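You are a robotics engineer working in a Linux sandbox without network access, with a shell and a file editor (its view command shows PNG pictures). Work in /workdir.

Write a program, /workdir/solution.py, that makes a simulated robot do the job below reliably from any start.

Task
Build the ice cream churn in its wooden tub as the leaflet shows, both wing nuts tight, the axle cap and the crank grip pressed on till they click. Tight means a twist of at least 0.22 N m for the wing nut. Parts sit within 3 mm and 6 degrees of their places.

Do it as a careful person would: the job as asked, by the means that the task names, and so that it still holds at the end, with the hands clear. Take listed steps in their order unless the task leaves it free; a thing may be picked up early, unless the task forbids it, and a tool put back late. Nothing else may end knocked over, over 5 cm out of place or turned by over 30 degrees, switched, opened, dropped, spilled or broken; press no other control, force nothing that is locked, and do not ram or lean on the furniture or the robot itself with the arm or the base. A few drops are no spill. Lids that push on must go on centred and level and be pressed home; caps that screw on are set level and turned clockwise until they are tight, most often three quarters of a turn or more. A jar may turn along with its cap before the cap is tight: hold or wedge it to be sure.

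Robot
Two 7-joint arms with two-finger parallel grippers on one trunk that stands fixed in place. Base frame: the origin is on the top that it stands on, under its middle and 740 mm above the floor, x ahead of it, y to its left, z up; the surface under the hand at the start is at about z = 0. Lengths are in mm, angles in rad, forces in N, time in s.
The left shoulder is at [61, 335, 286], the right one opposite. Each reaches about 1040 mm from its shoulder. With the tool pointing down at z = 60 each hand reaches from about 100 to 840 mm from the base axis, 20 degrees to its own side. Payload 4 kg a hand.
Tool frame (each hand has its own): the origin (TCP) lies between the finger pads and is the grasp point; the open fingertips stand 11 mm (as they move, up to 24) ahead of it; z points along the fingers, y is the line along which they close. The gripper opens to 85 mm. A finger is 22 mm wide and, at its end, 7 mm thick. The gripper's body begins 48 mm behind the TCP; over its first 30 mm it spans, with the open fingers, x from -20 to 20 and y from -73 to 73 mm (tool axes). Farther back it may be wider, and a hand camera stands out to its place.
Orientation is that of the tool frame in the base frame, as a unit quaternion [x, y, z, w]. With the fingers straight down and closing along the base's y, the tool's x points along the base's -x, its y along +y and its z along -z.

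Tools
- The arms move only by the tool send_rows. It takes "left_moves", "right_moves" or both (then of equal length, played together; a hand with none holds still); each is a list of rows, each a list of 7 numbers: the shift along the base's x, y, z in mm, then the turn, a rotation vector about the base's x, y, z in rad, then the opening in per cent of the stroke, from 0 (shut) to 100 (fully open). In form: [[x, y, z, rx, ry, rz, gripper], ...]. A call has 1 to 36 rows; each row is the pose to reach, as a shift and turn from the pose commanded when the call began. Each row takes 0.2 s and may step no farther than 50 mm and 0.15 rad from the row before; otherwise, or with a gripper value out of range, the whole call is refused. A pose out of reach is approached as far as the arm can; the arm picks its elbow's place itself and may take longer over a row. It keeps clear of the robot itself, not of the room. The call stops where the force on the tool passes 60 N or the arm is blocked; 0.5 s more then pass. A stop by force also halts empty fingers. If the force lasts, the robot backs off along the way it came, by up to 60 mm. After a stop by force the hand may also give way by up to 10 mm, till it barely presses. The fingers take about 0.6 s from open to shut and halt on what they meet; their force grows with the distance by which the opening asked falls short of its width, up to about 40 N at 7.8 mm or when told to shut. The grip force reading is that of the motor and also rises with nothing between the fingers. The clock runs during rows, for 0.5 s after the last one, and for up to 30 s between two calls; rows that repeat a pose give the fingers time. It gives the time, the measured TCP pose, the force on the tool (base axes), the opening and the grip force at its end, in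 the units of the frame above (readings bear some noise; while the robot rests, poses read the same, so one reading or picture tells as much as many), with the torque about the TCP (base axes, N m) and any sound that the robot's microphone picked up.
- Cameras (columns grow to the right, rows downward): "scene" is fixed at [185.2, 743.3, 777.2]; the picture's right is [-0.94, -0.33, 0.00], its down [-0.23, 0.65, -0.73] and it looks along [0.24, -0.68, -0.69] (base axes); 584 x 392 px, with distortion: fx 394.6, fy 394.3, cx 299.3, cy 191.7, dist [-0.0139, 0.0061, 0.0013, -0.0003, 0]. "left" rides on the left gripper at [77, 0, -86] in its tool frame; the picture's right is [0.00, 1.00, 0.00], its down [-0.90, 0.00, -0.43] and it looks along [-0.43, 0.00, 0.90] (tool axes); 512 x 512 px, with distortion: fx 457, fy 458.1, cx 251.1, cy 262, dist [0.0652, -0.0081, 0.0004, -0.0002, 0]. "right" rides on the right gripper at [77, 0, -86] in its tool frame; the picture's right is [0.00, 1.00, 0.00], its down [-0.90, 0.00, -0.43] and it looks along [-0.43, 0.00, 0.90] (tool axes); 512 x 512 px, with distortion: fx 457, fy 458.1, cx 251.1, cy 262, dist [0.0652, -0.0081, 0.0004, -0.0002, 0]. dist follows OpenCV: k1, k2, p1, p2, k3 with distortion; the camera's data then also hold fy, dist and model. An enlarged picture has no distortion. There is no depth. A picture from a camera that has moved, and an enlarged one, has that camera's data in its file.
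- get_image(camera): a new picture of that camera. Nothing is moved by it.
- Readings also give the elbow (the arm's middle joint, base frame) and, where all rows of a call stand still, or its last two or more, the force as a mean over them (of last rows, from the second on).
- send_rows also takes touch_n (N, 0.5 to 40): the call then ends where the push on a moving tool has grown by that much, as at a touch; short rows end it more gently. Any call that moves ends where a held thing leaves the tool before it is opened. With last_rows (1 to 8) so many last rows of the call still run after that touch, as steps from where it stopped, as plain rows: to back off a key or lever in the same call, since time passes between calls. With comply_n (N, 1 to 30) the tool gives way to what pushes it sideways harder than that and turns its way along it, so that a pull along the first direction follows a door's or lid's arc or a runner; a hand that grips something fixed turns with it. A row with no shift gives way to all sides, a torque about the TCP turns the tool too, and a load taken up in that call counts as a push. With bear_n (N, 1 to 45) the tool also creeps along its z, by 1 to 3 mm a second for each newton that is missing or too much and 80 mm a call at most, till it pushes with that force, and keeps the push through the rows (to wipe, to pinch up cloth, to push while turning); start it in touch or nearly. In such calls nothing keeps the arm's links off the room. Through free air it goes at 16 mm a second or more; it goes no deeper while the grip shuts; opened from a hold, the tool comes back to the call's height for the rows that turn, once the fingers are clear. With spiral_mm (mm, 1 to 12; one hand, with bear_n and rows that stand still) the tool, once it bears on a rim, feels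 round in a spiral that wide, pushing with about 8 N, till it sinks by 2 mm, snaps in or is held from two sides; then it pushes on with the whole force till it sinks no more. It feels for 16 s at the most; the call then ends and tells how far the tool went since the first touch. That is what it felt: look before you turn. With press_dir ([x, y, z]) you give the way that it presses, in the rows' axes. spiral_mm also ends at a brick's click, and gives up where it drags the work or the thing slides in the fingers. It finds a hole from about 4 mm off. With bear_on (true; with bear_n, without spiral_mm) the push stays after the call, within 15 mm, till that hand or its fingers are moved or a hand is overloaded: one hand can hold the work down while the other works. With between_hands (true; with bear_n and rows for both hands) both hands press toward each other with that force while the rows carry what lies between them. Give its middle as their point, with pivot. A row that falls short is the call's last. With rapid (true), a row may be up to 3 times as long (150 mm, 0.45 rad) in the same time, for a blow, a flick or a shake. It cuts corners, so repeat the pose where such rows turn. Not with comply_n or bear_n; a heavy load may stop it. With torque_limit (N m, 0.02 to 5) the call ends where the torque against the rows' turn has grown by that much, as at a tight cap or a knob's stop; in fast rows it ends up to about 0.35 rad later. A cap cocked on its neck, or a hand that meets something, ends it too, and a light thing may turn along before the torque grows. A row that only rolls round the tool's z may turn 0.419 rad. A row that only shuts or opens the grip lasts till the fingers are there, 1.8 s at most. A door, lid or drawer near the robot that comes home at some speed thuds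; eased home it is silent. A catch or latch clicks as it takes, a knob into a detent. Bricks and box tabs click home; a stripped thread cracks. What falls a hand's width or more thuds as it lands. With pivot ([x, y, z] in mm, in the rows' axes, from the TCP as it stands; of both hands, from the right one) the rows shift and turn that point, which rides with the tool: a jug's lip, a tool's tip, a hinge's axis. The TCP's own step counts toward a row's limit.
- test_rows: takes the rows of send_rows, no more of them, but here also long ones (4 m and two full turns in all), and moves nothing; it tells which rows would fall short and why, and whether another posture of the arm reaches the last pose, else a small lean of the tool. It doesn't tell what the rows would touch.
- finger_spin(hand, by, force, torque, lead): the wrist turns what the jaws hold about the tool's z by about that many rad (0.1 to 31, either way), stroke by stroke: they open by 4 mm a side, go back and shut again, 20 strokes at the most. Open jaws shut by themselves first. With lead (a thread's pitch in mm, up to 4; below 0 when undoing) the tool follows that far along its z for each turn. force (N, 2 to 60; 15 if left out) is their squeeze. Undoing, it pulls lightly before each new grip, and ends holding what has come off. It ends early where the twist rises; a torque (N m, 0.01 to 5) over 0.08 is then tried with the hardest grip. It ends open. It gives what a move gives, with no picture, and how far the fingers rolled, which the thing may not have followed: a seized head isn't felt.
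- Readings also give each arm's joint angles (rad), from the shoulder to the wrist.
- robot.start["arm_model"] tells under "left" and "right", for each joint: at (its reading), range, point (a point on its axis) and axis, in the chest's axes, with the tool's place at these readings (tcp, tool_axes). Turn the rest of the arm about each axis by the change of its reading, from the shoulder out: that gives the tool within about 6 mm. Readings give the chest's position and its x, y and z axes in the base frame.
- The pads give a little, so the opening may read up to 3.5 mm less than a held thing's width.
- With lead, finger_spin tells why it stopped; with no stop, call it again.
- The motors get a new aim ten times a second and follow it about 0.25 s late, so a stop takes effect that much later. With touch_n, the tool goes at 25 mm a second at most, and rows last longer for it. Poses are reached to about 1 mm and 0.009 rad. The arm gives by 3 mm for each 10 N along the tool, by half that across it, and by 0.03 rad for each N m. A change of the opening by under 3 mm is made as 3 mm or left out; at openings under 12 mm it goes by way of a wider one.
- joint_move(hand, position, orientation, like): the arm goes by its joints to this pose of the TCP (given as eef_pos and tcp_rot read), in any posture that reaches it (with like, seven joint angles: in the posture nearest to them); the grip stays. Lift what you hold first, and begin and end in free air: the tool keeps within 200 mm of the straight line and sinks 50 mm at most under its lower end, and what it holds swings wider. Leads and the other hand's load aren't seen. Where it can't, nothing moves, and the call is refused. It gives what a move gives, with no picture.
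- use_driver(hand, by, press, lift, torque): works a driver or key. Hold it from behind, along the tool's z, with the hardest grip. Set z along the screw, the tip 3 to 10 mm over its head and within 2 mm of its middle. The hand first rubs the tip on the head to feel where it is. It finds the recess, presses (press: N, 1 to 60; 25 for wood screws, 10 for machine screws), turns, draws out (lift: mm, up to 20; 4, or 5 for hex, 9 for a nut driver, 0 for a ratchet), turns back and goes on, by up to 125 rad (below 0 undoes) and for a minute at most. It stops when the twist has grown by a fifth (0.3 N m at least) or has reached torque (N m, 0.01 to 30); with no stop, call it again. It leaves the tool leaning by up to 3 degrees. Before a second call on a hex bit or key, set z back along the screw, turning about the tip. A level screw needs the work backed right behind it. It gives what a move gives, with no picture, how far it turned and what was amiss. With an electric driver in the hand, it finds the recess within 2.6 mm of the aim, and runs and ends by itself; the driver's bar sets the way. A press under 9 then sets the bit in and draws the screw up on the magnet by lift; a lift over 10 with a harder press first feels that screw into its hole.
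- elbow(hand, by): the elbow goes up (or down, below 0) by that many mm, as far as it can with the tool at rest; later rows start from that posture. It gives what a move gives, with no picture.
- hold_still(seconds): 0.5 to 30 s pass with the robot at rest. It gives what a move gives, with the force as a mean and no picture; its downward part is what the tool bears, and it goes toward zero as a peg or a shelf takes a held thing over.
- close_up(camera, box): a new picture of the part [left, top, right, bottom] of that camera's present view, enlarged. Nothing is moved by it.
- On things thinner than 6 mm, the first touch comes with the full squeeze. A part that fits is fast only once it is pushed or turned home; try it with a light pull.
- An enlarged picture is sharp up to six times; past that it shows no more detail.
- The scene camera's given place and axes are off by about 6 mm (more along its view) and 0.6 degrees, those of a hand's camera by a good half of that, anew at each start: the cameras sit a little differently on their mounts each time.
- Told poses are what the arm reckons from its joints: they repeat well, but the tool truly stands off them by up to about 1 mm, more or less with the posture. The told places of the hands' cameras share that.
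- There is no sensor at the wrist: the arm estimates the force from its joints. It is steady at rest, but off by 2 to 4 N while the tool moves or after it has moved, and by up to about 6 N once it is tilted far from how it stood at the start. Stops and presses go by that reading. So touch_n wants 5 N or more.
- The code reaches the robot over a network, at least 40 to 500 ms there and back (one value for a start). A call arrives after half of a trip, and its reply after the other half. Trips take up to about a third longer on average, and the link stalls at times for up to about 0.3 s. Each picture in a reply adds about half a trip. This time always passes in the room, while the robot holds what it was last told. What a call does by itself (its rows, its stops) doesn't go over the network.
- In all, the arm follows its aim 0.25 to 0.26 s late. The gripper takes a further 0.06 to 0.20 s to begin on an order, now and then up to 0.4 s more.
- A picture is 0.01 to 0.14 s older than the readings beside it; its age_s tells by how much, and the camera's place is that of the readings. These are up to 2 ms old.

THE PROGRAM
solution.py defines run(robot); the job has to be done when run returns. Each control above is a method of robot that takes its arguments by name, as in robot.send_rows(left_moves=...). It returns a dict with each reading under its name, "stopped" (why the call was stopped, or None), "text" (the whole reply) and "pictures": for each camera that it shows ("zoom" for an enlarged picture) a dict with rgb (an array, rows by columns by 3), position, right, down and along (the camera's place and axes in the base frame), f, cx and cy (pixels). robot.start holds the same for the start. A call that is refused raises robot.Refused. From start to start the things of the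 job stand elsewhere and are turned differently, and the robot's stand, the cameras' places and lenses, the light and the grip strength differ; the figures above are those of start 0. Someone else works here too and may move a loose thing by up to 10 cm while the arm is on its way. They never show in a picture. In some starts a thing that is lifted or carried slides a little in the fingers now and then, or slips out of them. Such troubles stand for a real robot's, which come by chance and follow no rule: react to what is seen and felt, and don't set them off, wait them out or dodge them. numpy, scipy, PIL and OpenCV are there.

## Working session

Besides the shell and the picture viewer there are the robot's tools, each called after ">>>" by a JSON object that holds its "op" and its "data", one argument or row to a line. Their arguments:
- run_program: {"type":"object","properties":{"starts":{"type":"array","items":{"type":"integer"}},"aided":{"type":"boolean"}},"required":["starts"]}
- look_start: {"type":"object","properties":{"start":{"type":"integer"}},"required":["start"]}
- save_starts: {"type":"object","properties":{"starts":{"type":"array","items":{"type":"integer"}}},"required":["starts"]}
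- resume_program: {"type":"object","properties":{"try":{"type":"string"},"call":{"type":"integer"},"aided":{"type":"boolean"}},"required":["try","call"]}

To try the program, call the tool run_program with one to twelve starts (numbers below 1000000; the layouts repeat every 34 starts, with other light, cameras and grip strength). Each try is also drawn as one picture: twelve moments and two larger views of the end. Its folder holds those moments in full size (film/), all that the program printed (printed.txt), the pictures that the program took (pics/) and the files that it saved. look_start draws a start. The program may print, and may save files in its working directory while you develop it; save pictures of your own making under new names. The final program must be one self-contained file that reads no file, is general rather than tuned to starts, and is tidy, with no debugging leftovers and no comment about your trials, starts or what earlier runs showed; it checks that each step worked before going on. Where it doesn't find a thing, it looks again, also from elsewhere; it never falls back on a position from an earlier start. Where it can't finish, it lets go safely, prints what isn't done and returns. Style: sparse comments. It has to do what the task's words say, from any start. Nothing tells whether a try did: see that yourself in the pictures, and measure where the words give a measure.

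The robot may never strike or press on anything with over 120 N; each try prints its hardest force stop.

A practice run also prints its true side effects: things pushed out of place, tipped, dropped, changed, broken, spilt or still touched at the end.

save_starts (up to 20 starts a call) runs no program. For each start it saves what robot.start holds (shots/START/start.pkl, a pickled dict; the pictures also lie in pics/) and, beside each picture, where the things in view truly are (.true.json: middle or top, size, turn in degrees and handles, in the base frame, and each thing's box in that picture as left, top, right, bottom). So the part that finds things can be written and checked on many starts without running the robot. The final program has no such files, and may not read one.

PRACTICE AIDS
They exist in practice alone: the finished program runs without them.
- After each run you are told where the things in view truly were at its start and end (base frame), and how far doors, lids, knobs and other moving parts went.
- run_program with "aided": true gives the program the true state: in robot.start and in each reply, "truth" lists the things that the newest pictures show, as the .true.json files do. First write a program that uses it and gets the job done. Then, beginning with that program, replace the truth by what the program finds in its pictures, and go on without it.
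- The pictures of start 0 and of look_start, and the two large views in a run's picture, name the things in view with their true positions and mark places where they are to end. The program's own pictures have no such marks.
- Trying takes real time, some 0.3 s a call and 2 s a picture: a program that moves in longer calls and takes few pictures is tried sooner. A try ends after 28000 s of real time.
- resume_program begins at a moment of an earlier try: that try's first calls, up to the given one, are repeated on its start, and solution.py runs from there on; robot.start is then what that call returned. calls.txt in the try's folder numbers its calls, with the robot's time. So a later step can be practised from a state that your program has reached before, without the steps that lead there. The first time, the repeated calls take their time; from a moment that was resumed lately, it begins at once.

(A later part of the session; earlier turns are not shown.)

```bash
cd /workdir; cat dev/p4_view.py
```

```text
# ---------------------------------------------------------------- pictures

class Camera:
    """What a pinhole camera at pose T can see past the things that block it."""

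    def __init__(self, T, f, centre, size, blockers):
        self.T, self.f, self.centre, self.size, self.blockers = T, f, np.array(centre), np.array(size), blockers

    @property
    def eye(self):
        return self.T[:3, 3]

    def depth(self, points):
        return (points - self.eye) @ self.T[:3, 2]

    def project(self, points):
        q = (points - self.eye) @ self.T[:3, :3]
        return self.centre + self.f * q[..., :2] / np.maximum(q[..., 2:], 1.0)

    def inside(self, uv, margin=6):
        return ((uv > margin) & (uv < self.size - 1 - margin)).all(-1)

    def on_plane(self, uv, z):
        uv = np.asarray(uv, float)
        ray = np.concatenate([(uv - self.centre) / self.f, np.ones_like(uv[..., :1])], -1) @ self.T[:3, :3].T
        return self.eye + ray * ((z - self.eye[2]) / np.minimum(ray[..., 2:], -0.02))

    def scale(self, point):
        """Pixels per mm at a point."""
        return self.f / max(self.depth(point), 1.0)

    def sees(self, points, others=()):
        seen = self.inside(self.project(points))
        for shape, T in [*self.blockers, *others]:
            back = inv(T)
            seen[seen] = ~shape.hides(apply(back, points[seen]), apply(back, self.eye))
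        return seen

    def edges_of(self, shape, T, others=(), most=1000, alone=False):
        """The edge samples of a shape at pose T that should be in sight, or would be if it were alone."""
        rows = shape.samples(apply(inv(T), self.eye))
        rows = rows[::len(rows) // most + 1]
        p = apply(T, rows[:, :3])
        across = np.linalg.norm(np.cross(rows[:, 3:6] @ T[:3, :3].T, unit(p - self.eye)), axis=1)
        seen = ~shape.hides(rows[:, :3], apply(inv(T), self.eye)) if alone else self.sees(p, [(shape, T), *others])
        return rows[seen & (across > 0.3)]

    def trace(self, rows, T):
        """Pixels of edge samples, and the normals of the edges there."""
        p = apply(T, rows[:, :3])
        uv = self.project(p)
        t = unit(self.project(p + 0.1 * rows[:, 3:6] @ T[:3, :3].T) - uv)
        return uv, np.c_[t[:, 1], -t[:, 0]]


class View(Camera):
    """A picture without distortion, and the camera that took it."""

    def __init__(self, picture, T, blockers):
        self.rgb = picture["rgb"]
        super().__init__(T, picture["f"], (picture["cx"], picture["cy"]), self.rgb.shape[1::-1], blockers)
        if "dist" in picture:
            lens, plain = (np.array([[self.f, 0, self.centre[0]], [0, fy, self.centre[1]], [0, 0, 1]])
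                           for fy in (picture["fy"], self.f))
            dist = np.array(picture["dist"], float)
            maps = cv2.initUndistortRectifyMap(lens, dist, None, plain, self.rgb.shape[1::-1], cv2.CV_32FC1)
            self.rgb = cv2.remap(self.rgb, *maps, cv2.INTER_CUBIC, borderMode=cv2.BORDER_REPLICATE)
        self.log = cv2.GaussianBlur(np.log(self.rgb.astype(np.float32) + 20), (0, 0), 0.8)
        gx, gy = (cv2.Sobel(self.log, cv2.CV_32F, *d, scale=1 / 8) for d in ((1, 0), (0, 1)))
        a, b, c = (gx * gx).sum(2), (gy * gy).sum(2), (gx * gy).sum(2)
        self.energy = a + b
        self.faint = float(np.clip(3 * np.sqrt(np.percentile(self.energy, 35)), 0.012, 0.04))
        self.fields = {0: np.dstack([a - b, 2 * c]) / (self.energy + self.faint ** 2)[..., None]}

    def tones(self):
        """How much brighter, redder, bluer and busier than the bare table each pixel is."""
        r, g, b = self.log.transpose(2, 0, 1)
        tones = np.dstack([(r + g + b) / 3, r - g, b - g])
        small = cv2.resize(tones, (48, 48), interpolation=cv2.INTER_AREA)
        usual = np.median(small[:36].reshape(-1, 3), 0)
        table = np.clip(median_filter(small, (17, 17, 1)), usual - (0.35, 0.06, 0.06), usual + (0.35, 0.06, 0.06))
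        bright, red, blue = np.float32(tones - cv2.resize(cv2.blur(table, (5, 5)), r.shape[::-1])).transpose(2, 0, 1)
        busy = cv2.GaussianBlur(self.energy / (self.energy + 0.04 ** 2), (0, 0), 1.5)
        return dict(bright=np.clip(bright, -0.95, 0.35), red=red, blue=blue, busy=busy)

    def as_seen_by(self, other, image, z):
        """An image that goes with this picture, brought to another that was taken from about the same place."""
        pixels = np.dstack(np.meshgrid(*map(np.arange, other.size)))
        return self.pick(image, self.project(other.on_plane(pixels, z)))

    def changes(self, earlier):
        """How surely each pixel shows something else than in an earlier picture, from 0 to 1."""
        old, new, near = earlier.as_seen_by(self, earlier.log, 120), self.log, np.ones((3, 3))
        old += np.median(new - old, (0, 1))
        beyond = [np.maximum(a - cv2.dilate(b, near), cv2.erode(b, near) - a) for a, b in ((old, new), (new, old))]
        size = (np.maximum(np.maximum(*beyond), 0) ** 2).sum(2)
        return size / (size + 0.15 ** 2)

    def heed(self, mask):
        """From now on, only edges within this mask count."""
        self.fields = {0: self.fields[0] * cv2.dilate(mask, np.ones((7, 7)))[..., None]}

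    def pick(self, image, uv):
        uv = uv.astype(np.float32)
        return cv2.remap(image, uv[..., 0], uv[..., 1], cv2.INTER_LINEAR, borderMode=cv2.BORDER_REPLICATE)

    def find_edges(self, uv, normal, reach):
        """Offset to the clearest edge near each pixel along its normal, and that edge's strength."""
        s = np.arange(-np.ceil(reach) - 2, np.ceil(reach) + 2.1, 0.5)
        line = uv[:, None] + normal[:, None] * s[:, None]
        side = np.c_[-normal[:, 1], normal[:, 0]][:, None]
        colour = sum(self.pick(self.log, line + k * side) for k in (-1.5, 0, 1.5)) / 3
        slope = np.linalg.norm(colour[:, 4:] - colour[:, :-4], axis=2) / 2
        s = s[3:-3]
        before, here, after = slope[:, :-2], slope[:, 1:-1], slope[:, 2:]
        merit = np.sqrt(here) * np.exp(-0.5 * (s / (0.7 * reach)) ** 2) * ((here >= before) & (here > after))
        k = merit.argmax(1)
        i = np.arange(len(k))
        bend = np.minimum(before[i, k] - 2 * here[i, k] + after[i, k], -1e-9)
        offset = s[k] + np.clip(0.25 * (before[i, k] - after[i, k]) / bend, -0.5, 0.5)
        return offset, here[i, k] * (merit[i, k] > 0)

    def measure(self, rows, T, reach):
        """For each edge sample: its place, the shift that moves it across its edge, its miss and its weight."""
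        p = apply(T, rows[:, :3])
        uv, normal = self.trace(rows, T)
        scale = self.scale(p.mean(0))
        offset, strength = self.find_edges(uv, normal, max(reach * scale, 1.5))
        slope = np.stack([((self.project(p + 0.01 * e) - uv) * normal).sum(1) / 0.01 for e in np.eye(3)], 1)
        weight = strength ** 2 / (strength ** 2 + self.faint ** 2) * self.inside(uv)
        return p, slope / scale, offset / scale, weight

    def field(self, blur):
        """Edge direction at each pixel (as the doubled angle), faint edges counting less."""
        blur = max(0.5, round(2 * blur) / 2)
        if blur not in self.fields:
            self.fields[blur] = cv2.GaussianBlur(self.fields[0], (0, 0), blur)
        return self.fields[blur]

    def agreement(self, uv, normal, blur):
        """How well the picture has an edge at each of these pixels with these normals, from -1 to 1."""
        return (self.pick(self.field(blur), uv) * doubled(normal)).sum(2)

    def score(self, shape, T, others=(), slack=0.15, strict=False):
        """How well a shape's edges show; if strict, its worst side or direction counts for half."""
        rows = self.edges_of(shape, T, others)
        if len(rows) < 12:
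            return 0.0
        uv, normal = self.trace(rows, T)
        agrees = self.agreement(uv[None], normal, slack * self.scale(T[:3, 3]))[0]
        if not strict:
            return float(agrees.mean())
        ways, slant = circle(1)[:48:6].T, doubled(normal)
        rarity = 1 / ((np.maximum(slant @ slant.T, 0) ** 2).mean(1) + 0.05)
        groups = np.c_[((uv - uv.mean(0)) @ ways > 0) * rarity[:, None], np.maximum(slant @ ways, 0) + 0.02]
        return float(agrees.mean() + (agrees @ groups / (groups.sum(0) + 1e-9)).min()) / 2


def doubled(normal):
    return np.c_[normal[:, 0] ** 2 - normal[:, 1] ** 2, 2 * normal[:, 0] * normal[:, 1]]


def twist_columns(frame, points, slope):
    """How the misses change with a small shift and turn in the given frame."""
    local = slope @ frame[:3, :3]
    return np.c_[local, np.cross(apply(inv(frame), points), local)]


def robust_step(A, miss, weight, sigma, state, reach):
    """A least-squares step that ignores outliers and is drawn toward a zero state."""
    step, prior = np.zeros(len(sigma)), 1 / np.maximum(sigma, 1e-7) ** 2
    for width in (2, 1, 0.5, 0.35):
        w = weight / (1 + ((miss - A @ step) / (width * reach)) ** 2) ** 2
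        step = np.linalg.solve(A.T @ (A * w[:, None]) + np.diag(prior), A.T @ (w * miss) - prior * state)
    return step


def refine(views, shape, T, sigma, reach=3.0, others=(), frame=None):
    """Fits a pose to the edges in some pictures; sigma tells how free it is in the frame's six ways."""
    frame = pose(T[:3, 3]) if frame is None else frame
    state, fitted, edges = np.zeros(6), T, None
    for k, span in enumerate(np.geomspace(reach, max(0.6, 1.2 / views[0].scale(T[:3, 3])), 6)):
        edges = edges if k % 3 else [view.edges_of(shape, fitted, others) for view in views]
        found = [view.measure(rows, fitted, span) for view, rows in zip(views, edges) if len(rows) >= 12]
        if not found:
            return T
        p, slope, miss, weight = map(np.concatenate, zip(*found))
        weight *= EDGE_TRUST * len(found) / len(p)
        state += robust_step(twist_columns(frame, p, slope), miss, weight, np.array(sigma, float), state, span)
        fitted = frame @ nudge(state) @ inv(frame) @ T
    return fitted


def fit_hold(view, shape, T, frame):
    """The score and pose of a held part, which may have slid or swung about the line of the pinch in this frame."""
    def merit(fitted):
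        change = inv(T) @ fitted
        doubt = 0.008 * norm(apply(change, shape.middle) - shape.middle) + 0.4 * norm(rotvec(change))
        return view.score(shape, fitted, strict=True) - min(doubt, 0.09) + 0.02 * (fitted is kept)

    slips = itertools.product((0, -4, 4), range(0, 25, 4), (0, -0.12, 0.12, -0.25, 0.25, -0.45, 0.45, -0.7, 0.7))
    poses = [frame @ nudge((x, 0, z, 0, tilt, 0)) @ inv(frame) @ T for x, z, tilt in slips]
    poses.sort(key=lambda P: -view.score(shape, P, slack=1.2, strict=True))
    kept = refine([view], shape, T, IN_HAND, 2.5, frame=frame)
    best = max([kept] + [refine([view], shape, P, 3 * IN_HAND, 3.0, frame=frame) for P in [T, *poses[:5]]], key=merit)
    return view.score(shape, best), best


def pad_offset(views, tools):
    """Roughly how far a camera sits from its told place, going by the open fingers in its pictures."""
    offsets, scores = np.mgrid[-11:12, -11:12, -15:16:3].reshape(3, -1).T, 0
    for view, tool in zip(views, tools):
        uv = view.project(apply(tool, PADS.edges[:, :3]) - (offsets @ view.T[:3, :3].T)[:, None])
        scores += view.agreement(uv, view.trace(PADS.edges, tool)[1], 2.0).mean(1)
    return offsets[scores.argmax()]


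def calibrate(views, tools, T, others):
    """The error of a camera's mount, and the tub's pose, from several pictures of the tub and the open fingers."""
    count, told, frame = len(views), [view.T for view in views], pose(T[:3, 3])
    sigma = np.r_[ON_TABLE, [5] * 3, [0.007] * 3, [0.1] * 3 * count]
    state = np.r_[np.zeros(6), pad_offset(views, tools), np.zeros(3 + 3 * count)]
    views[1].T = told[1] @ nudge(state[6:12])
    T = search(views[1], TUB.shape, turn(Z * (yaw_of(T) - 0.1)), 0.2, T[:3, 3], 18, others)[1]
    for span in (9, 7, 5, 4, 3, 2, 1.5, 1, 0.8, 0.8):
        tub, blocks = frame @ nudge(state[:6]) @ inv(frame) @ T, []
        for k, (view, tool) in enumerate(zip(views, tools)):
            view.T = pose(state[12:].reshape(-1, 3)[k]) @ told[k] @ nudge(state[6:12])
            for rows, at, afar in ((view.edges_of(TUB.shape, tub, others), tub, 1), (PADS.edges, tool, 0)):
                p, slope, miss, weight = view.measure(rows, at, span if afar else min(span / 2, 1.2))
                jitter = np.kron(np.eye(count)[k], -slope)
                columns = np.c_[afar * twist_columns(frame, p, slope), -twist_columns(view.T, p, slope), afar * jitter]
                blocks.append((columns, miss, weight * 10 * EDGE_TRUST / len(p)))
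        state += robust_step(*map(np.concatenate, zip(*blocks)), sigma, state, span)
    return nudge(state[6:12]), frame @ nudge(state[:6]) @ inv(frame) @ T


def best_shift(view, shape, T, radius, step, others=()):
    """Slides a pose over the table to where the picture's edges agree best with it."""
    rows = view.edges_of(shape, T, others, most=170)
    if len(rows) < 15:
        return -1.0, T
    span = np.arange(-radius, radius + step / 2, step)
    shifts = raised([p for p in itertools.product(span, span) if norm(p) < radius + step / 2], 0)
    uv = view.project(apply(T, rows[:, :3]) + shifts[:, None])
    scores = view.agreement(uv, view.trace(rows, T)[1], 0.5 * step * view.scale(T[:3, 3])).mean(1)
    return scores.max() * len(rows) / (len(rows) + 10), pose(shifts[scores.argmax()]) @ T


def search(view, shape, rest, period, centre, radius, others=()):
    """The best fit of a shape that rests near a point, turned any way about the upright."""
    middle = apply(rest, shape.middle) * (1, 1, 0)
    extent = np.linalg.norm((apply(rest, shape.sparse) - middle)[:, :2], axis=1).max()
    finest = max(0.8, 1.3 / view.scale(centre))
    step = max(radius / 5, finest)
    yaws = np.linspace(0, period, int(period * extent / step / 2) + 1, endpoint=False)
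    poses = [flat(*centre[:2], yaw) @ pose(-middle) @ rest for yaw in yaws]
    found = [best_shift(view, shape, T, radius, step) for T in poses]
    while step > 1.5 * finest:
        radius, step = step, max(step / 2.5, finest)
        yaws = np.array([0, -2, 2][:3 if period else 1]) * step / extent
        poses = [T for _, T in sorted(found, key=lambda f: -f[0])[:4]]
        poses = [about(apply(T, shape.middle), Z * yaw) @ T for T in poses for yaw in yaws]
        found = [best_shift(view, shape, T, radius, step) for T in poses]
    poses = [T for _, T in sorted(found, key=lambda f: -f[0])[:2]]
    poses = [refine([view], shape, T, (20, 20, 0, 0, 0, bool(period)), 2 * step, others) for T in poses]
    return max(((view.score(shape, T, others), T) for T in poses), key=lambda f: f[0])


def pinpoint(view, shape, T, point, yaws, others):
    """The score and pose of a small feature that lies within a few mm of where it is expected."""
    poses = [about(point, Z * yaw) @ T for yaw in yaws]
    T = max((best_shift(view, shape, T, 4.0, 0.3, others) for T in poses), key=lambda found: found[0])[1]
    T = refine([view], shape, T, (1, 1, 0, 0, 0, 0.05 * (len(yaws) > 1)), 0.6, others, pose(point))
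    return view.score(shape, T, others), T


def patches(view, kind, free, most):
    """The pixels where the picture has a patch of this kind's colour and size."""
    like = np.exp(-0.5 * sum(((view.tones[name] - tone) / spread) ** 2 for name, (tone, spread) in kind.tones.items())) * free
    width, height = kind.blob
    sigma = 0.3 * width * view.scale(view.on_plane(np.array(like.shape) / 2, height))
    shrink = max(1, int(sigma / 2.5))
    like = cv2.resize(like, None, fx=1 / shrink, fy=1 / shrink, interpolation=cv2.INTER_AREA)
    inner, outer = (cv2.GaussianBlur(like, (0, 0), k * sigma / shrink) for k in (1, 2.2))
    if width < 35:
        r = int(3 * sigma / shrink) + 1
        outer = (outer + cv2.dilate(inner, cv2.circle(np.zeros((2 * r + 1,) * 2, np.uint8), (r, r), r, 1))) / 2
    response = inner - outer
    j, i = np.nonzero((response == cv2.dilate(response, np.ones((7, 7)))) & (response > 0.03))
    order = np.argsort(-response[j, i])[:most]
    return (np.c_[i, j][order] + 0.5) * shrink - 0.5


def uncovered(view, scenery, balls):
    """The pixels that show neither the fingers nor any of these things and balls."""
    free = np.ones(view.rgb.shape[:2], np.uint8)
    for ball in balls[view.depth(balls[:, :3]) > 2 * balls[:, 3]]:
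        u, v = view.project(ball[:3])
        cv2.circle(free, (int(u), int(v)), int(0.85 * ball[3] * view.scale(ball[:3])), 0, -1)
    for shape, T in [*view.blockers, *scenery]:
        points = apply(T, shape.sparse)
        if view.depth(points).min() > 5:
            hull = cv2.convexHull(np.clip(view.project(points), -5000, 5000).astype(np.int32))
            cv2.fillConvexPoly(free, hull, 0)
    return cv2.erode(free, np.ones((5, 5), np.uint8))


def locate(view, kind, rest, centre, radius, others=(), strict=False, sweep=2 * PI):
    """The score and pose of a part that rests near a point; a fallen one may be turned within the sweep."""
    upright = abs(rest[2, 2]) > 0.99
    rest = rest if upright else turn(-Z * sweep / 2) @ rest
    T = search(view, kind.shape, rest, kind.period if upright else sweep, centre, radius, others)[1]
    guises = [refine([view], kind.shape, T @ guise, ON_TABLE, 2.0, others) for guise in kind.guises if upright]
    score, T = max(((view.score(kind.shape, T, others, strict=strict), T) for T in [T, *guises]), key=lambda f: f[0])
    return score * min(1.0, 1.25 * view.sees(apply(T, kind.shape.sparse), others).mean()), T


def marked_place(views, masks, centre, reach, size, others):
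    """The point near a centre that the masks of several pictures mark most as holding a thing of this size."""
    grid = np.mgrid[-reach:reach + 1:8, -reach:reach + 1:8, 4:230:8].transpose(1, 2, 3, 0) + centre * (1, 1, 0)
    marks = np.array([view.pick(mask, view.project(grid.reshape(len(grid), -1, 3))) for view, mask in zip(views, masks)])
    marks = marks.reshape(-1, *grid.shape[:3])
    marked, votes = marks.max(0) > 0.5, np.zeros(grid.shape[:3])
    for view, mark in zip(views, marks):
        votes[marked] += (2 * mark[marked] - 1) * view.sees(grid[marked], others)
    votes = gaussian_filter(np.maximum(votes, 0) ** 2, size / 20, mode="constant")
    return grid.reshape(-1, 3)[votes.argmax()]


def sightings(view, kind, centre):
    """Poses near a point, turned in any way, that match the edges of one picture; the best come first."""
    shape, sight, found = kind.shape, unit(centre - view.eye), []
    step = shape.extent / 14
    span = np.arange(-8, 9) * step * view.scale(centre) * (1 + 6 / shape.extent)
    shifts = np.array([p for p in itertools.product(span, span) if norm(p) <= span[-1]])
    facings = [f for f in directions(300) if heading(f) % (2 * PI) < kind.period]
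    for facing in facings or [turn(Y * a)[:3, 2] for a in np.linspace(0.01, 3.13, 24)]:
        T = pose(centre) @ turn(swing(facing, sight)) @ pose(-shape.middle)
        rows = view.edges_of(shape, T, alone=True)
        few, best = rows[::len(rows) // 100 + 1], (0.0, None, None)
        for P in (about(centre, sight * roll) @ T for roll in np.arange(0, 2 * PI, 0.12) if len(rows)):
            uv, normal = view.trace(few, P)
            scores = view.agreement(uv + shifts[:, None], normal, 0.6 * (span[1] - span[0])).mean(1) * len(rows) ** 0.5
            best = max(best, (scores.max(), P, shifts[scores.argmax()]), key=lambda f: f[0])
        if best[0] > 0:
            found.append((best[0], pose(view.T[:3, :2] @ best[2] / view.scale(centre)) @ best[1]))
    return [T for _, T in sorted(found, key=lambda f: -f[0])]


def evidence(views, shape, T, others, slack=0.3):
    """The sum of the agreement of a shape's edges with several pictures, and the count of those edges."""
    traces = [(view, *view.trace(rows, T)) for view in views if len(rows := view.edges_of(shape, T, others))]
    agrees = [view.agreement(uv[None], normal, slack * view.scale(T[:3, 3]))[0] for view, uv, normal in traces]
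    return sum(a.sum() for a in agrees), sum(map(len, agrees))


def fit_anyhow(views, kind, centre, guesses, others):
    """Poses of a part that may lie in any way near a point, each with its rank and its score; the best come first."""
    shape = kind.shape

    def rank(T, slack=0.3):
        total, count = evidence(views, shape, T, others, slack)
        return total / (count + 20) ** 0.5

    def fitted(T):
        for reach in (2 + shape.extent / 15, 2.0):
            T = refine(views, shape, T, (20, 20, 20, 0.3, 0.3, 0.3), reach, others, pose(apply(T, shape.middle)))
        return T

    poses = sorted(guesses, key=lambda T: -rank(T, 1.5))[:4]
    for view in views:
        for T in sightings(view, kind, centre)[:6]:
            slides = np.outer(np.linspace(-1, 1, 21), unit(apply(T, shape.middle) - view.eye)) * (20 + shape.extent / 4)
            edges = [(v, rows) for v in views if len(rows := v.edges_of(shape, T, most=150, alone=True))]
            scores = sum(v.agreement(v.project(apply(T, rows[:, :3]) + slides[:, None]), v.trace(rows, T)[1],
                                     shape.extent / 20 * v.scale(centre)).mean(1) for v, rows in edges)
            poses.append(pose(slides[np.argmax(scores)]) @ T)
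    poses = sorted(map(fitted, poses), key=lambda T: -rank(T))
    poses = sorted(poses + [fitted(poses[0] @ guise) for guise in kind.guises], key=lambda T: -rank(T))
    return [(rank(T), np.divide(*np.add(evidence(views, shape, T, others), (0, 20))), T) for T in poses]


EDGE_TRUST = 300.0
ON_TABLE = (20, 20, 0, 0, 0, 1)
IN_HAND = np.array([0.3, 0.3, 1.0, 0.01, 0.02, 0.03])
```

```bash
cd /workdir; cat dev/p3_parts.py; cat dev/d_slip.py dev/d_log.py dev/d_aid.py
```

```text
def cogs(teeth, root, tip, phase=0.0):
    tooth = np.array([(root, -2.0), (tip - 2.7, -2.0), (tip, -0.8), (tip, 0.8), (tip - 2.7, 2.0), (root, 2.0)])
    return np.concatenate([tooth @ turn(Z * 2 * PI * (k + phase) / teeth)[:2, :2].T for k in range(teeth)])


def rounded(width, depth, r):
    middles = rectangle(width - 2 * r, depth - 2 * r)
    return np.concatenate([circle(r, m, (k - 1) * PI / 2, k * PI / 2)[::12] for k, m in enumerate(middles)])


def make_block():
    s = Shape(2.5).prism(rounded(48, 22, 2.5), 0, 124, faces="b")
    s.outline(rounded(47.4, 21.4, 2.5), 123.3, between=[(0, 1), (-1, 0)])
    for p in rectangle(46.8, 20.8):
        s.line((*p, 3), (*p, 122))
    return s.lathe([(0, 125), (7, 125), (7, 130.3), (6.3, 131), (0, 131)], rings=(2,))


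def make_can():
    return Shape(3.0).lathe([(0, 0), (46, 0), (46, 128), (44.6, 128), (44.6, 2), (0, 2)], rings=(1, 2, 3))


def make_paddle():
    s = Shape(2.0).prism(rectangle(7, 7), 161, 171, faces="tv")
    s.lathe([(0, 10), (5, 10), (5, 161), (0, 161)], rings=(2,))
    s.prism(rectangle(80, 6), 0, 7).prism(rectangle(5, 80), 0, 6)
    for side in (turn(Z * 0), turn(Z * PI)):
        s.prism(rectangle(5, 5, (37.5, 0)), 7, 104, faces="tv", frame=side)
        for z in (30, 62, 94):
            s.prism(rectangle(14.5, 2.2), 5, 35, faces="v", frame=side @ shift(z=z) @ turn(X * 0.62) @ turn(Y * PI / 2))
    return s


def make_cover():
    profile = [(41, 0), (44, 0), (44, 6), (49, 6), (49, 9), (14, 9), (14, 21), (6.1, 21), (6.1, 6), (41, 6)]
    return Shape(2.0).lathe(profile, rings=(3, 4, 5, 6, 7), walls=(5,))


def make_bridge():
    half = np.r_[circle(20, (48, 0), 0.927, PI - 0.927)[::8], circle(22, (0, 0), 0.814, PI - 0.814)[::6]]
    back = (half * (1, -1))[::-1]
    ring = np.r_[circle(16, (112, 0), -PI / 2, PI / 2)[::2], half, circle(16, (-112, 0), PI / 2, 1.5 * PI)[::2], back]
    s = Shape(2.5).prism(ring, 0, 10, [circle(4.6, (112, 0)), circle(4.6, (-112, 0)), circle(8.3)])
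    s.lathe([(0, 10), (11, 10), (11, 18), (0, 18)], rings=(2,), at=(48, 0))
    return s.lathe([(0, 18), (5, 18), (5, 50), (4, 51), (0, 51)], rings=(2, 3), at=(48, 0))


def make_nut():
    s = Shape(1.0).lathe([(4.2, 0), (8, 0), (8, 10.8), (4.2, 10.8)], rings=(0, 1, 2, 3))
    wing = np.array([(7, 2), (17, 8), (19, 18), (13, 18), (7, 10)], float)
    for side in (0, PI):
        s.prism(wing, -2, 2, faces="tbv", frame=turn(Z * side) @ turn(X * PI / 2))
    return s


def make_bush():
    return Shape(1.0).lathe([(5.4, 0), (7.8, 0), (7.8, 10), (12.5, 10), (12.5, 18), (5.4, 18)], rings=(0, 1, 3, 4, 5))


def make_small_gear():
    return Shape(1.2).prism(cogs(12, 14.2, 20.5), 0, 10, [rectangle(7.8, 7.8)])


def make_large_gear():
    s = Shape(1.5).prism(cogs(20, 26.2, 32.5, 0.5), 0, 10, [circle(5.6)])
    s.lathe([(5.6, 10), (15, 10), (15, 14), (5.6, 14)], rings=(2,))
    return s.prism(rectangle(18, 18), 14, 22, [circle(5.6)], "tv")


def make_crank():
    ring = np.r_[circle(10, (62, 0), -1.44, 1.44)[::2], circle(18, (0, 0), 1.44, 2 * PI - 1.44)[::2]]
    s = Shape(1.5).prism(ring, 0, 8, [rectangle(19.1, 19.1)])
    return s.lathe([(0, 8), (4, 8), (4, 29), (3, 30), (0, 30)], rings=(3,), at=(62, 0))


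def make_cap():
    profile = [(5, 0), (11, 0), (11, 12.5), (9, 15), (3, 16), (0, 16), (0, 12), (5, 12)]
    return Shape(1.0).lathe(profile, rings=(1,), soft=(2, 3))


def make_grip():
    profile = [(4.3, 0), (10.5, 0), (9.5, 10), (13.5, 29), (13.2, 32), (9, 39), (0, 40), (0, 22), (4.3, 22)]
    return Shape(1.2).lathe(profile, rings=(0, 1), soft=(3, 4, 5))


def make_tub():
    s = Shape(2.5)
    s.lathe([(0, 0), (90, 0), (94, 114), (84.2, 114), (82, 12), (0, 12)], rings=(2, 3), walls=())
    s.lathe([(51.3, 12), (51.3, 22.9), (48, 22.9), (47, 20.7), (47, 12)], rings=(1, 3), walls=())
    for side in (1, -1):
        at = (0, 65.8 * side)
        s.prism(rectangle(56.7, 29.3, at), 12, 75.2, [rectangle(50.2, 23.9, at)], "t")
        at = (112 * side, 0)
        s.prism(rectangle(32, 26, (108 * side, 0)), 108, 120, faces="")
        s.lathe([(0, 120), (9, 120), (9, 159.2), (8, 160), (0, 160)], rings=(2,), at=at)
        s.lathe([(0, 160), (4, 160), (4, 178.5), (3, 180.2), (0, 180.2)], rings=(3,), at=at, walls=(1,))
    return s


def make_leaflet():
    board = shift(0, -97, 11) @ turn(X * PI / 3)
    s = Shape(8.0).prism(rectangle(420, 297, (0, 148.5)), -6, 0, faces="t", frame=board)
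    return s.prism(rectangle(420, 193), 0, 4, faces="")


def make_finger():
    profile = np.array([(0, 0), (0, -70), (28, -70), (26, -45), (12, -20), (8, 0)], float)
    return Shape(4.0).prism(profile, -12, 12, faces="", frame=pose(rot=np.c_[Y, Z, X]))


def make_pads():
    """The edges of the wide open finger pads, in the tool's frame."""
    s = Shape(1.5)
    for side in (1, -1):
        s.line((-11.5, 43.15 * side, -25.5), (-11.5, 43.15 * side, 6.5)).line((-8, 42.35 * side, 9.85), (8, 42.35 * side, 9.85))
        s.line((11, 44.35 * side, -25.5), (11, 44.35 * side, 6.5)).line((11.6, 44.6 * side, -26.95), (11.6, 49.6 * side, -26.95))
    return s


class Kind:
    """A sort of part.

    period: the turn that maps it onto itself, 0 if it is round; guise: a turn that nearly does.
    clarity: how well its edges show in a close picture.
    blob: the width and the height of its patch in a picture from above.
    tones: its colour against the table, each with how far it may stray.
    holds: pinches that can build it in; spare: pinches that can only move it about.
    """

    def __init__(self, name, shape, period, clarity, blob, tones, holds=(), spare=(), guise=None):
        self.name, self.shape, self.period, self.clarity, self.blob = name, shape, period, clarity, blob
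        self.tones = {"red": (0.01, 0.06), "blue": (-0.02, 0.07), **tones}
        self.holds, self.spare = list(holds), list(spare)
        self.turns = [turn(Z * a) for a in np.arange(0, 6.28, period or PI / 12)]
        self.guises = [turn(Z * a) for a in np.arange(guise, period - 0.01, guise)] if guise else []

    def rests(self):
        """The ways in which the part can lie on the table, upright first."""
        rests = [np.eye(4)]
        for down in [Z, *directions(200)]:
            T = self.shape.settled(turn(swing(down + 1e-6 * X, -Z)))
            if all(angle_between(T[2, :3], (known @ S)[2, :3]) > 0.2 for known in rests for S in self.turns):
                rests.append(T)
        return rests


# The middle of a pinch, the heading of its closing line, the width there, how far the fingertips go past it,
# and the slope of the closing line.
Pinch = collections.namedtuple("Pinch", "middle heading width depth slope", defaults=[0.0])


def all_round(middle, width, depth, count=8):
    return [Pinch(middle, k * PI / count, width, depth) for k in range(count)]


def across_block(z):
    return [Pinch((0, 0, z), PI / 2, 22, 9), Pinch((0, 0, z), 0, 48, 9)]


RED = dict(red=(0.85, 0.25), blue=(-0.05, 0.15))
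STEEL = dict(busy=(1, 0.4))
TUB = Kind("tub", make_tub(), PI, 0.75, (170, 70), dict(bright=(-0.6, 0.5), red=(0.19, 0.08), blue=(-0.23, 0.1)))
LEAFLET = Kind("leaflet", make_leaflet(), 2 * PI, 0.85, (300, 130), {})
BLOCK = Kind("freezer block", make_block(), PI, 0.75, (45, 85), dict(red=(-0.5, 0.2), blue=(0.3, 0.13)),
             holds=across_block(116), spare=across_block(85) + across_block(25))
CAN = Kind("cream can", make_can(), 0, 0.58, (90, 110), dict(bright=(-0.8, 0.45)),
           holds=[Pinch((44.6, 0, 116), 0, 4, 12)], spare=[Pinch((44.6, 0, 122), 0, 4, 4)])
PADDLE = Kind("paddle", make_paddle(), PI, 0.55, (70, 60), STEEL, holds=all_round((0, 0, 148), 10, 13, 4),
              spare=all_round((0, 0, 125), 10, 9), guise=PI / 2)
COVER = Kind("cover", make_cover(), 0, 0.52, (95, 9), dict(bright=(0.03, 0.25), red=(-0.1, 0.04), blue=(0.03, 0.04)),
             holds=[Pinch((0, 0, 16), 0, 28, 5.2)], spare=[Pinch((0, 0, 24), 0, 28, 8.5), Pinch((42.5, 0, -4), 0, 3, 5)])
BRIDGE = Kind("bridge", make_bridge(), 2 * PI, 0.82, (130, 10), RED, holds=[Pinch((0, 0, 5), PI / 2, 34, 3.0)],
              spare=all_round((48, 0, 38), 10, 12) + [Pinch((x, 0, 5), PI / 2, 34, 6) for x in (-85, 85)]
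              + [Pinch((-24, 0, 5), PI / 2, 10, 6, PI / 2)], guise=PI)
NUT = Kind("wing nut", make_nut(), PI, 0.5, (22, 9), STEEL, holds=[Pinch((0, 0, 6), PI / 2 - 0.3, 16, 3.5)],
           spare=[Pinch((0, 0, 6), PI / 2 + k * 0.3, 16, 3.5) for k in (1, 0)]
           + [Pinch((0, 0, 15), k * 0.3, 38 - abs(k), 9) for k in (0, 1, -1)])
BUSH = Kind("bush", make_bush(), 0, 0.75, (25, 15), dict(red=(0.22, 0.12), blue=(-0.7, 0.3)),
            holds=[Pinch((0, 0, 14), 0, 25, 2.5)])
SMALL_GEAR = Kind("small gear", make_small_gear(), PI / 2, 0.55, (38, 9), dict(red=(0.21, 0.1), blue=(-0.9, 0.3)),
                  holds=[Pinch((0, 0, 5), k * PI / 12, 40, 3.3) for k in (1, 3, 5)], guise=PI / 6)
LARGE_GEAR = Kind("large gear", make_large_gear(), PI / 2, 0.55, (60, 11),
                  dict(bright=(0.35, 0.4), blue=(-0.08, 0.12), busy=(1, 0.5)), holds=[Pinch((0, 0, 18), 0, 18, 2.8)],
                  spare=all_round((0, 0, 5), 64, 3.3, 10)[:5], guise=PI / 10)
CRANK = Kind("crank", make_crank(), 2 * PI, 0.82, (55, 8), RED, holds=[Pinch((0, 0, 4), PI / 2, 36, 2.4)],
             spare=all_round((62, 0, 21), 8, 9) + [Pinch((28, 0, 4), PI / 2, 8, 5, PI / 2)])
CAP = Kind("axle cap", make_cap(), 0, 0.7, (22, 12), dict(bright=(-0.95, 0.3)), holds=[Pinch((0, 0, 9), 0, 22, 5)])
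GRIP = Kind("crank grip", make_grip(), 0, 0.78, (30, 14), dict(red=(0.19, 0.07), blue=(-0.33, 0.09)),
            holds=[Pinch((0, 0, 29), 0, 27, 9)])
FINGER, PADS = make_finger(), make_pads()


class Thing:
    """One part: its pose where that is known, its seat in the tub once it is built in, and where it was seen in error."""

    def __init__(self, kind):
        self.kind, self.shape, self.name = kind, kind.shape, kind.name
        self.T = self.seat = self.last_seen = None
        self.mirages = []

    @property
    def middle(self):
        return apply(self.T, self.shape.middle)

    def forget(self):
        self.last_seen, self.T = self.T, None

    def credit(self, T):
        """A little for a pose that rests as the part last did, and a debit where it was seen so in error."""
        def rests_like(known):
            return known is not None and any(angle_between(T[2, :3], (known @ S)[2, :3]) < 0.3 for S in self.kind.turns)

        errors = sum(rests_like(M) and norm(apply(T - M, self.shape.middle)) < 15 for M in self.mirages)
        return 0.04 * rests_like(self.last_seen) - 0.1 * errors

    def surroundings(self, margin):
        points = apply(self.T, self.shape.sparse)
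        return np.concatenate([points + margin * way(a) for a in np.arange(4) * PI / 2])

# ---- dev: lets each part fall once at a random moment of its way to the seat, to practise recovery
DROPPED=set(); SL=dict(left=None)
_ins=Job.insert
def insert(self,step,spin):
    rng=SL.setdefault('rng',np.random.default_rng(int(abs(self.tub.T[0,3])*1000)+globals().get('SEED',0)))
    if id(step) not in DROPPED and step.kind in globals().get('WHICH',BY_SIZE) and rng.random()<globals().get('RATE',0.6):
        SL['left']=rng.choice(['way','way','look','over','mouth']); SL['step']=step
    DROPPED.add(id(step))
    try: return _ins(self,step,spin)
    finally: SL['left']=None
Job.insert=insert
def let_fall(rig):
    part,hand=rig.held,rig.hand; how=SL['left']; SL['left']=None
    part.T,rig.held=rig.load,None
    rig.set_fingers(hand,min(rig.width(hand)+6,STROKE)); log('   DROP',part.name,how,show(inv(LOG['job'].tub.T)@part.T).round()); LOG['t']=LOG.get('t',0)-1
    raise Lost(f'test drop of {part.name} ({how})')
_sw=Rig.swing
def swing_(self,hand,start,goal):
    if SL['left']=='way' and self.held:
        qs=np.linspace(start,goal,40)[2:]; d=np.array([norm((apply(self.arms[hand].place(q)[0]@self.hold,self.held.shape.middle)-LOG['job'].tub.T[:3,3])[:2]) for q in qs])
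        if (d<150).any():
            SL['left']='x'; _sw(self,hand,start,qs[SL['rng'].choice(np.flatnonzero(d<150))]); SL['left']='way'; let_fall(self)
    return _sw(self,hand,start,goal)
Rig.swing=swing_
_tc=Job.track_churn
def track_churn(self):
    _tc(self)
    if SL['left'] in('look','way'): let_fall(self.rig)
Job.track_churn=track_churn
_en=Job.enter
def enter(self,step,mouth,spin):
    if SL['left']=='over': let_fall(self.rig)
    _en(self,step,mouth,spin)
    if SL['left']=='mouth': let_fall(self.rig)
Job.enter=enter
_b2=Job.build
def build(self,step):
    LOG['t']=11
    try: _b2(self,step)
    except (Trouble,SystemExit) as t:
        print('FAILED',step.kind.name); log('FAILED',step.kind.name); LOG['t']=0
        if step.kind not in (NUT,BUSH,SMALL_GEAR,CAP,BLOCK,COVER): raise Trouble('stop')
        self.recover()
        for p in self.scout.parts:
            if p.kind is step.kind and p.seat is None and (p.last_seen is not None or p.T is None): self.scout.parts.remove(p); break
Job.build=build
def find(self,parts,_f=Scout.find):
    if len(parts)>1: return _f(self,parts)
    if not self.sweep(parts,[(apply(self.tub.T,(*at,0)),560,0) for at in NEAR_FIELDS]): raise SystemExit
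Scout.find=find
_rep2=report
def report(t):
    if 'test drop' in str(t): log('!! TROUBLE',t)
    else: _rep2(t)

# ---- dev logging
import inspect, traceback
LOG=dict(n=0,job=None,truth={})
_out=open('log.txt','w')
def log(*a): _out.write(' '.join(map(str,a))+'\n'); _out.flush()
def overlay(v,items,others=(),im=None):
    im=v.rgb.copy() if im is None else im
    for sh,T,col in items:
        rows=v.edges_of(sh,T,others); uv,n=v.trace(rows,T)
        for p in uv: cv2.circle(im,tuple(np.round(p*16).astype(int)),12,col,-1,cv2.LINE_AA,4)
    return im
def caller():
    f=sys._getframe(2)
    while f.f_code.co_name in('call','rows','glide','lower','set_fingers','_call','roll','check_move','<genexpr>'): f=f.f_back
    return f.f_code.co_name
import sys
def name_of(shape): return [k.name for k in TRUTH_NAMES.values() if k.shape.solids is shape.solids][0].replace(' ','')
def truth_of(shape,T):
    c=[(norm(np.array(t['centre'])-apply(T,k.shape.box.mean(0))),np.array(t['centre'])-apply(T,k.shape.box.mean(0)),t) for t in LOG.get('last',[]) for k in [TRUTH_NAMES.get(t['name'])] if k and k.shape.solids is shape.solids]
    if not c: return ''
    _,d,t=min(c,key=lambda x:x[0]); return f'true-est={d.round(1)} yaw={t["yaw"]} tilt={t["tilt"]}'
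def pack(v): return dict(png=cv2.imencode('.jpg',v.rgb,[1,95])[1],f=v.f,centre=v.centre,T=v.T,fingers=[b[1] for b in v.blockers])
def record(who,views,shape,T,F,others,frame):
    fr=pose(T[:3,3]) if frame is None else frame
    d=inv(fr)@F@inv(T)@fr; LOG['n']+=1
    v=views[-1]; name=name_of(shape)
    log(f'   [{LOG["n"]}] {who} {name} d={show(d).round(1)} sc={v.score(shape,T,others):.2f}>{v.score(shape,F,others):.2f}/{len(v.edges_of(shape,F,others))} at {show(F).round(1)}',truth_of(shape,F))
    cv2.imwrite(f'dbg{LOG["n"]:03d}_{who}_{name}.jpg',overlay(v,[(shape,F,(0,255,0))],others)[...,::-1])
    pickle.dump(dict(who=who,views=[pack(v) for v in views],T=T,F=F,name=name,frame=frame,truth=LOG.get('last'),others=[(name_of(s),P) for s,P in others]),open(f'dbg{LOG["n"]:03d}.pkl','wb'))
_refine=refine
def refine(views,shape,T,sigma,reach=3.0,others=(),frame=None):
    F=_refine(views,shape,T,sigma,reach,others,frame)
    f=sys._getframe(1); who=f.f_code.co_name
    if who not in ('search','locate','pinpoint','fit_hold','fitted','<listcomp>','<genexpr>'): record(who,views,shape,T,F,others,frame)
    return F
_fit_hold=fit_hold
def fit_hold(view,shape,T,frame):
    s,F=_fit_hold(view,shape,T,frame); record('measure_hold',[view],shape,T,F,(),frame); return s,F
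_confirm=Scout.confirm
def confirm(self,part,poses):
    s,F=_confirm(self,part,poses); record('confirm',[LOG['view']],part.shape,poses[0],F,self.rig.scenery(),None); log(f'       rel={s/part.kind.clarity:.2f} of {len(poses)} lean={np.degrees(lean_of(F)):.0f}'); return s,F
Scout.confirm=confirm
_view=Rig.view
def view(self,*a): LOG['view']=_view(self,*a); return LOG['view']
Rig.view=view
_locate=locate
def locate(view,kind,rest,centre,radius,others=(),**k):
    s,F=_locate(view,kind,rest,centre,radius,others,**k); who=sys._getframe(1).f_code.co_name
    if who=='approach': record('locate_'+who,[view],kind.shape,rest,F,others,None); log(f'       rel={s/kind.clarity:.2f}')
    return s,F
_pinpoint=pinpoint
def pinpoint(view,shape,T,point,yaws,others):
    s,F=_pinpoint(view,shape,T,point,yaws,others); record('pinpoint',[view],shape,T,F,others,pose(point)); return s,F
_note=Rig.note
def note(self,r):
    _note(self,r)
    if getattr(self,'things',None) is None or 'last' not in LOG: LOG['last']=r.get('truth',[])
Rig.note=note
_call=Rig.call
def call(self,name,**a):
    held=self.held
    try: return _call(self,name,**a)
    finally:
        r=self.now
        h=a.get('hand') or ('left' if 'left_moves' in a else 'right')
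        if name!='joint_move' or r['stopped'] or held or r.get('heard'):
            opts={k:v for k,v in a.items() if not k.endswith('moves') and k!='hand'} if name!='joint_move' else 'J'
            last=np.round(a[h+'_moves'][-1],1)[[0,1,2,5]].tolist() if h+'_moves' in a else ''
            part=f' part={self.load[:3,3].round(1)}' if held else f' tcp={self.tool(h)[:3,3].round(1)}'
            who=caller()
            tq=f' M={r[h+"_ft_torque"][2]} q={np.round(r[h+"_joint angles"],1)[[2,6]]}' if who in('tighten','feels_tight','start_thread') else ''
            log(f'{r["time"]:.0f} #{self.robot.n} {who} {h[0]} {last} {opts or ""}{part} F={r[h+"_wrist_force"]} w={r[h+"_grip_width"]}{tq} {(r["stopped"] or "").split(";")[0].split("): ")[-1]} {r.get("heard") or ""}')
Rig.call=call
_calibrate=calibrate
def calibrate(*a):
    m,T=_calibrate(*a); log('   calibrate',len(a[0]),show(m),show(T),truth_of(TUB.shape,T)); return m,T
_report=report
def report(t):
    LOG['t']=LOG.get('t',0)+1
    if LOG['t']>16: log('!! too many'); raise SystemExit
    _report(f'[{LOG["job"].rig.now["time"]:.0f}s] {t}'); log('!! TROUBLE',type(t).__name__,t,[f.name for f in traceback.extract_tb(t.__traceback__)][-4:])
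_scan=Scout.scan
def scan(self,parts):
    t=time.process_time(); log('  scan',self.rig.hand,self.rig.tool(self.rig.hand)[:3,3].round(),len(parts)); _scan(self,parts)
    log('  scanned',round(time.process_time()-t,1),'s; missing',[p.name for p in parts if p.T is None])
Scout.scan=scan
_pick=Job.pick
def pick(self,part,plan):
    log(f'  plan {part.name} {plan.hand} cost={plan.cost:.1f} w={plan.width} tilt={np.degrees(angle_between((plan.start@plan.grasp)[:3,2],-Z)):.0f}/{np.degrees(angle_between((plan.goals[0]@plan.grasp)[:3,2],-Z)):.0f} from {show(plan.start).round()} to {show(plan.goals[0]).round()} cpu={time.process_time():.0f}')
    _pick(self,part,plan)
Job.pick=pick
_fm=Scout.fit_marked
def packl(v): return dict(pack(v),png=cv2.imencode('.png',v.rgb)[1])
def fit_marked(self,part,hand,tools,views,masks,centre,reach,guesses=()):
    t=time.process_time(); LOG['fa']=None; truth=LOG.get('last')
    ok=_fm(self,part,hand,tools,views,masks,centre,reach,guesses); close,c,res,others=LOG['fa']; LOG['n']+=1; T=res[0][2]
    log(f'   [{LOG["n"]}] fit_marked {part.name} ok={ok} seed={c.round()} rank={res[0][0]:.1f} rel={res[0][1]/part.kind.clarity:.2f} at {show(T).round(1)} lean={np.degrees(lean_of(T)):.0f}',truth_of(part.shape,T),f'{time.process_time()-t:.0f}s')
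    cv2.imwrite(f'fm{LOG["n"]:03d}.jpg',np.vstack([np.hstack([overlay(v,[(part.shape,T,(0,255,0))],others) for v in close]),np.hstack([np.uint8(v.rgb*(0.3+0.7*m[...,None])) for v,m in zip(views,masks)])])[...,::-1])
    pickle.dump(dict(name=name_of(part.shape),views=list(map(packl,views)),earlier=list(map(packl,self.memory[2])),loose=[(name_of(s),P) for s,P in self.memory[3]],close=list(map(packl,close)),centre=centre,reach=reach,seed=c,guesses=list(guesses),last=part.last_seen,F=T,truth=truth,truth2=LOG.get('last'),others=[(name_of(s),P) for s,P in others],ground=self.tub.T),open(f'fm{LOG["n"]:03d}.pkl','wb'))
    return ok
Scout.fit_marked=fit_marked
_fa=fit_anyhow
def fit_anyhow(views,kind,centre,guesses,others):
    res=_fa(views,kind,centre,guesses,others); LOG['fa']=views,centre,res,others; return res
class Proxy:
    def __init__(s,robot,start=None,n=0): s.r=robot; s.start=start or robot.start; s.n=n; s.Refused=robot.Refused
    def __getattr__(s,name):
        f=getattr(s.r,name)
        def g(**a):
            s.n+=1; r=f(**a)
            if name in('get_image','close_up') and r.get('truth') is not None: LOG['last']=r['truth']
            return r
        return g
def plain(v):
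    return {k:plain(x) for k,x in v.items()} if isinstance(v,dict) else v
def save(job,tag):
    rig=job.rig; st=plain({k:v for k,v in rig.robot.start.items() if k!='text'})
    for p in st['pictures'].values(): p['rgb']=np.zeros(p['rgb'].shape[:2]+(0,),np.uint8)
    pickle.dump(dict(kinds=1,n=rig.robot.n,start=st,rig={k:getattr(rig,k) for k in('mount','opening','folded','wall','aimed','hand')},things=[{k:v for k,v in vars(t).items() if k not in('kind','shape')} for t in rig.things],calibrated=job.scout.calibrated,ground=job.planner.ground.points),open(f'state_{tag}.pkl','wb'))
def restore(job,S):
    ds=S['things']
    if 'kinds' not in S: ds=ds[:-2]+ds[:-3:-1]
    for t,d in zip(job.rig.things,ds):
        vars(t).update(d)
        for s in STEPS:
            if s.kind is t.kind and t.seat is not None and np.allclose(t.seat,s.seat): t.seat=s.seat
def begin(robot):
    if 'STATE' in globals():
        import base64; S=pickle.loads(base64.b64decode(STATE))
        job=Job(Proxy(robot,S['start'],S['n'])); job.rig.note(robot.start); vars(job.rig).update(S['rig']); job.scout.calibrated=S['calibrated']; job.planner.ground=Delaunay(S['ground'])
        restore(job,S)
        LOG['job']=job; return job,FIRST
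    LOG['job']=Job(Proxy(robot)); return LOG['job'],None
_build=Job.build
def build(self,step):
    k=[s is step for s in STEPS].index(True); k=k if k>LOG.get('k',-1) else LOG['k']+1; LOG['k']=k
    save(self,k); log('==',k,step.kind.name); _build(self,step)
Job.build=build
_cf=Job.crank_forward
def crank_forward(self): save(self,14); log('== 14 crank'); _cf(self)
Job.crank_forward=crank_forward
def run(robot):
    job,first=begin(robot); left=list(STEPS[(first or 0):globals().get('LAST',14)])
    try:
        if first is None: job.prepare()
        job.complete(left)
        print('done'); log('== 20 done')
    except Trouble as t: report(t); print('gave up at',left and left[0].kind.name)
    except Exception: print(traceback.format_exc()[-900:]); log(traceback.format_exc())
    job.stand_back(); log('cpu',time.process_time())

import pickle, time
np.set_printoptions(precision=2,suppress=True,linewidth=200)
TRUTH_NAMES={'freezer block':BLOCK,'cream can':CAN,'churn paddle':PADDLE,'clear churn cover':COVER,'churn bridge':BRIDGE,'brass bush':BUSH,'small gear':SMALL_GEAR,'large gear':LARGE_GEAR,'crank arm':CRANK,'wing nut':NUT,'axle cap':CAP,'wooden crank grip':GRIP,'churn tub':TUB,'leaflet':LEAFLET}
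def truth_pose(t):
    k=TRUTH_NAMES[t['name']]; R=turn(Z*np.radians(t['yaw']))
    if k is GRIP and t['tilt']>45: R=R@turn(-Y*np.radians(t['tilt']))
    mid=k.shape.box.mean(0)
    if k is LEAFLET: mid=np.array([0,0,133])
    T=pose(t['centre'])@R@pose(-mid)
    if abs(t['foot_top_z'][0])<1 and t['tilt']<5: T[2,3]=0
    return k,T
def show(T): return np.r_[T[:3,3],np.degrees(rotvec(T))]
```

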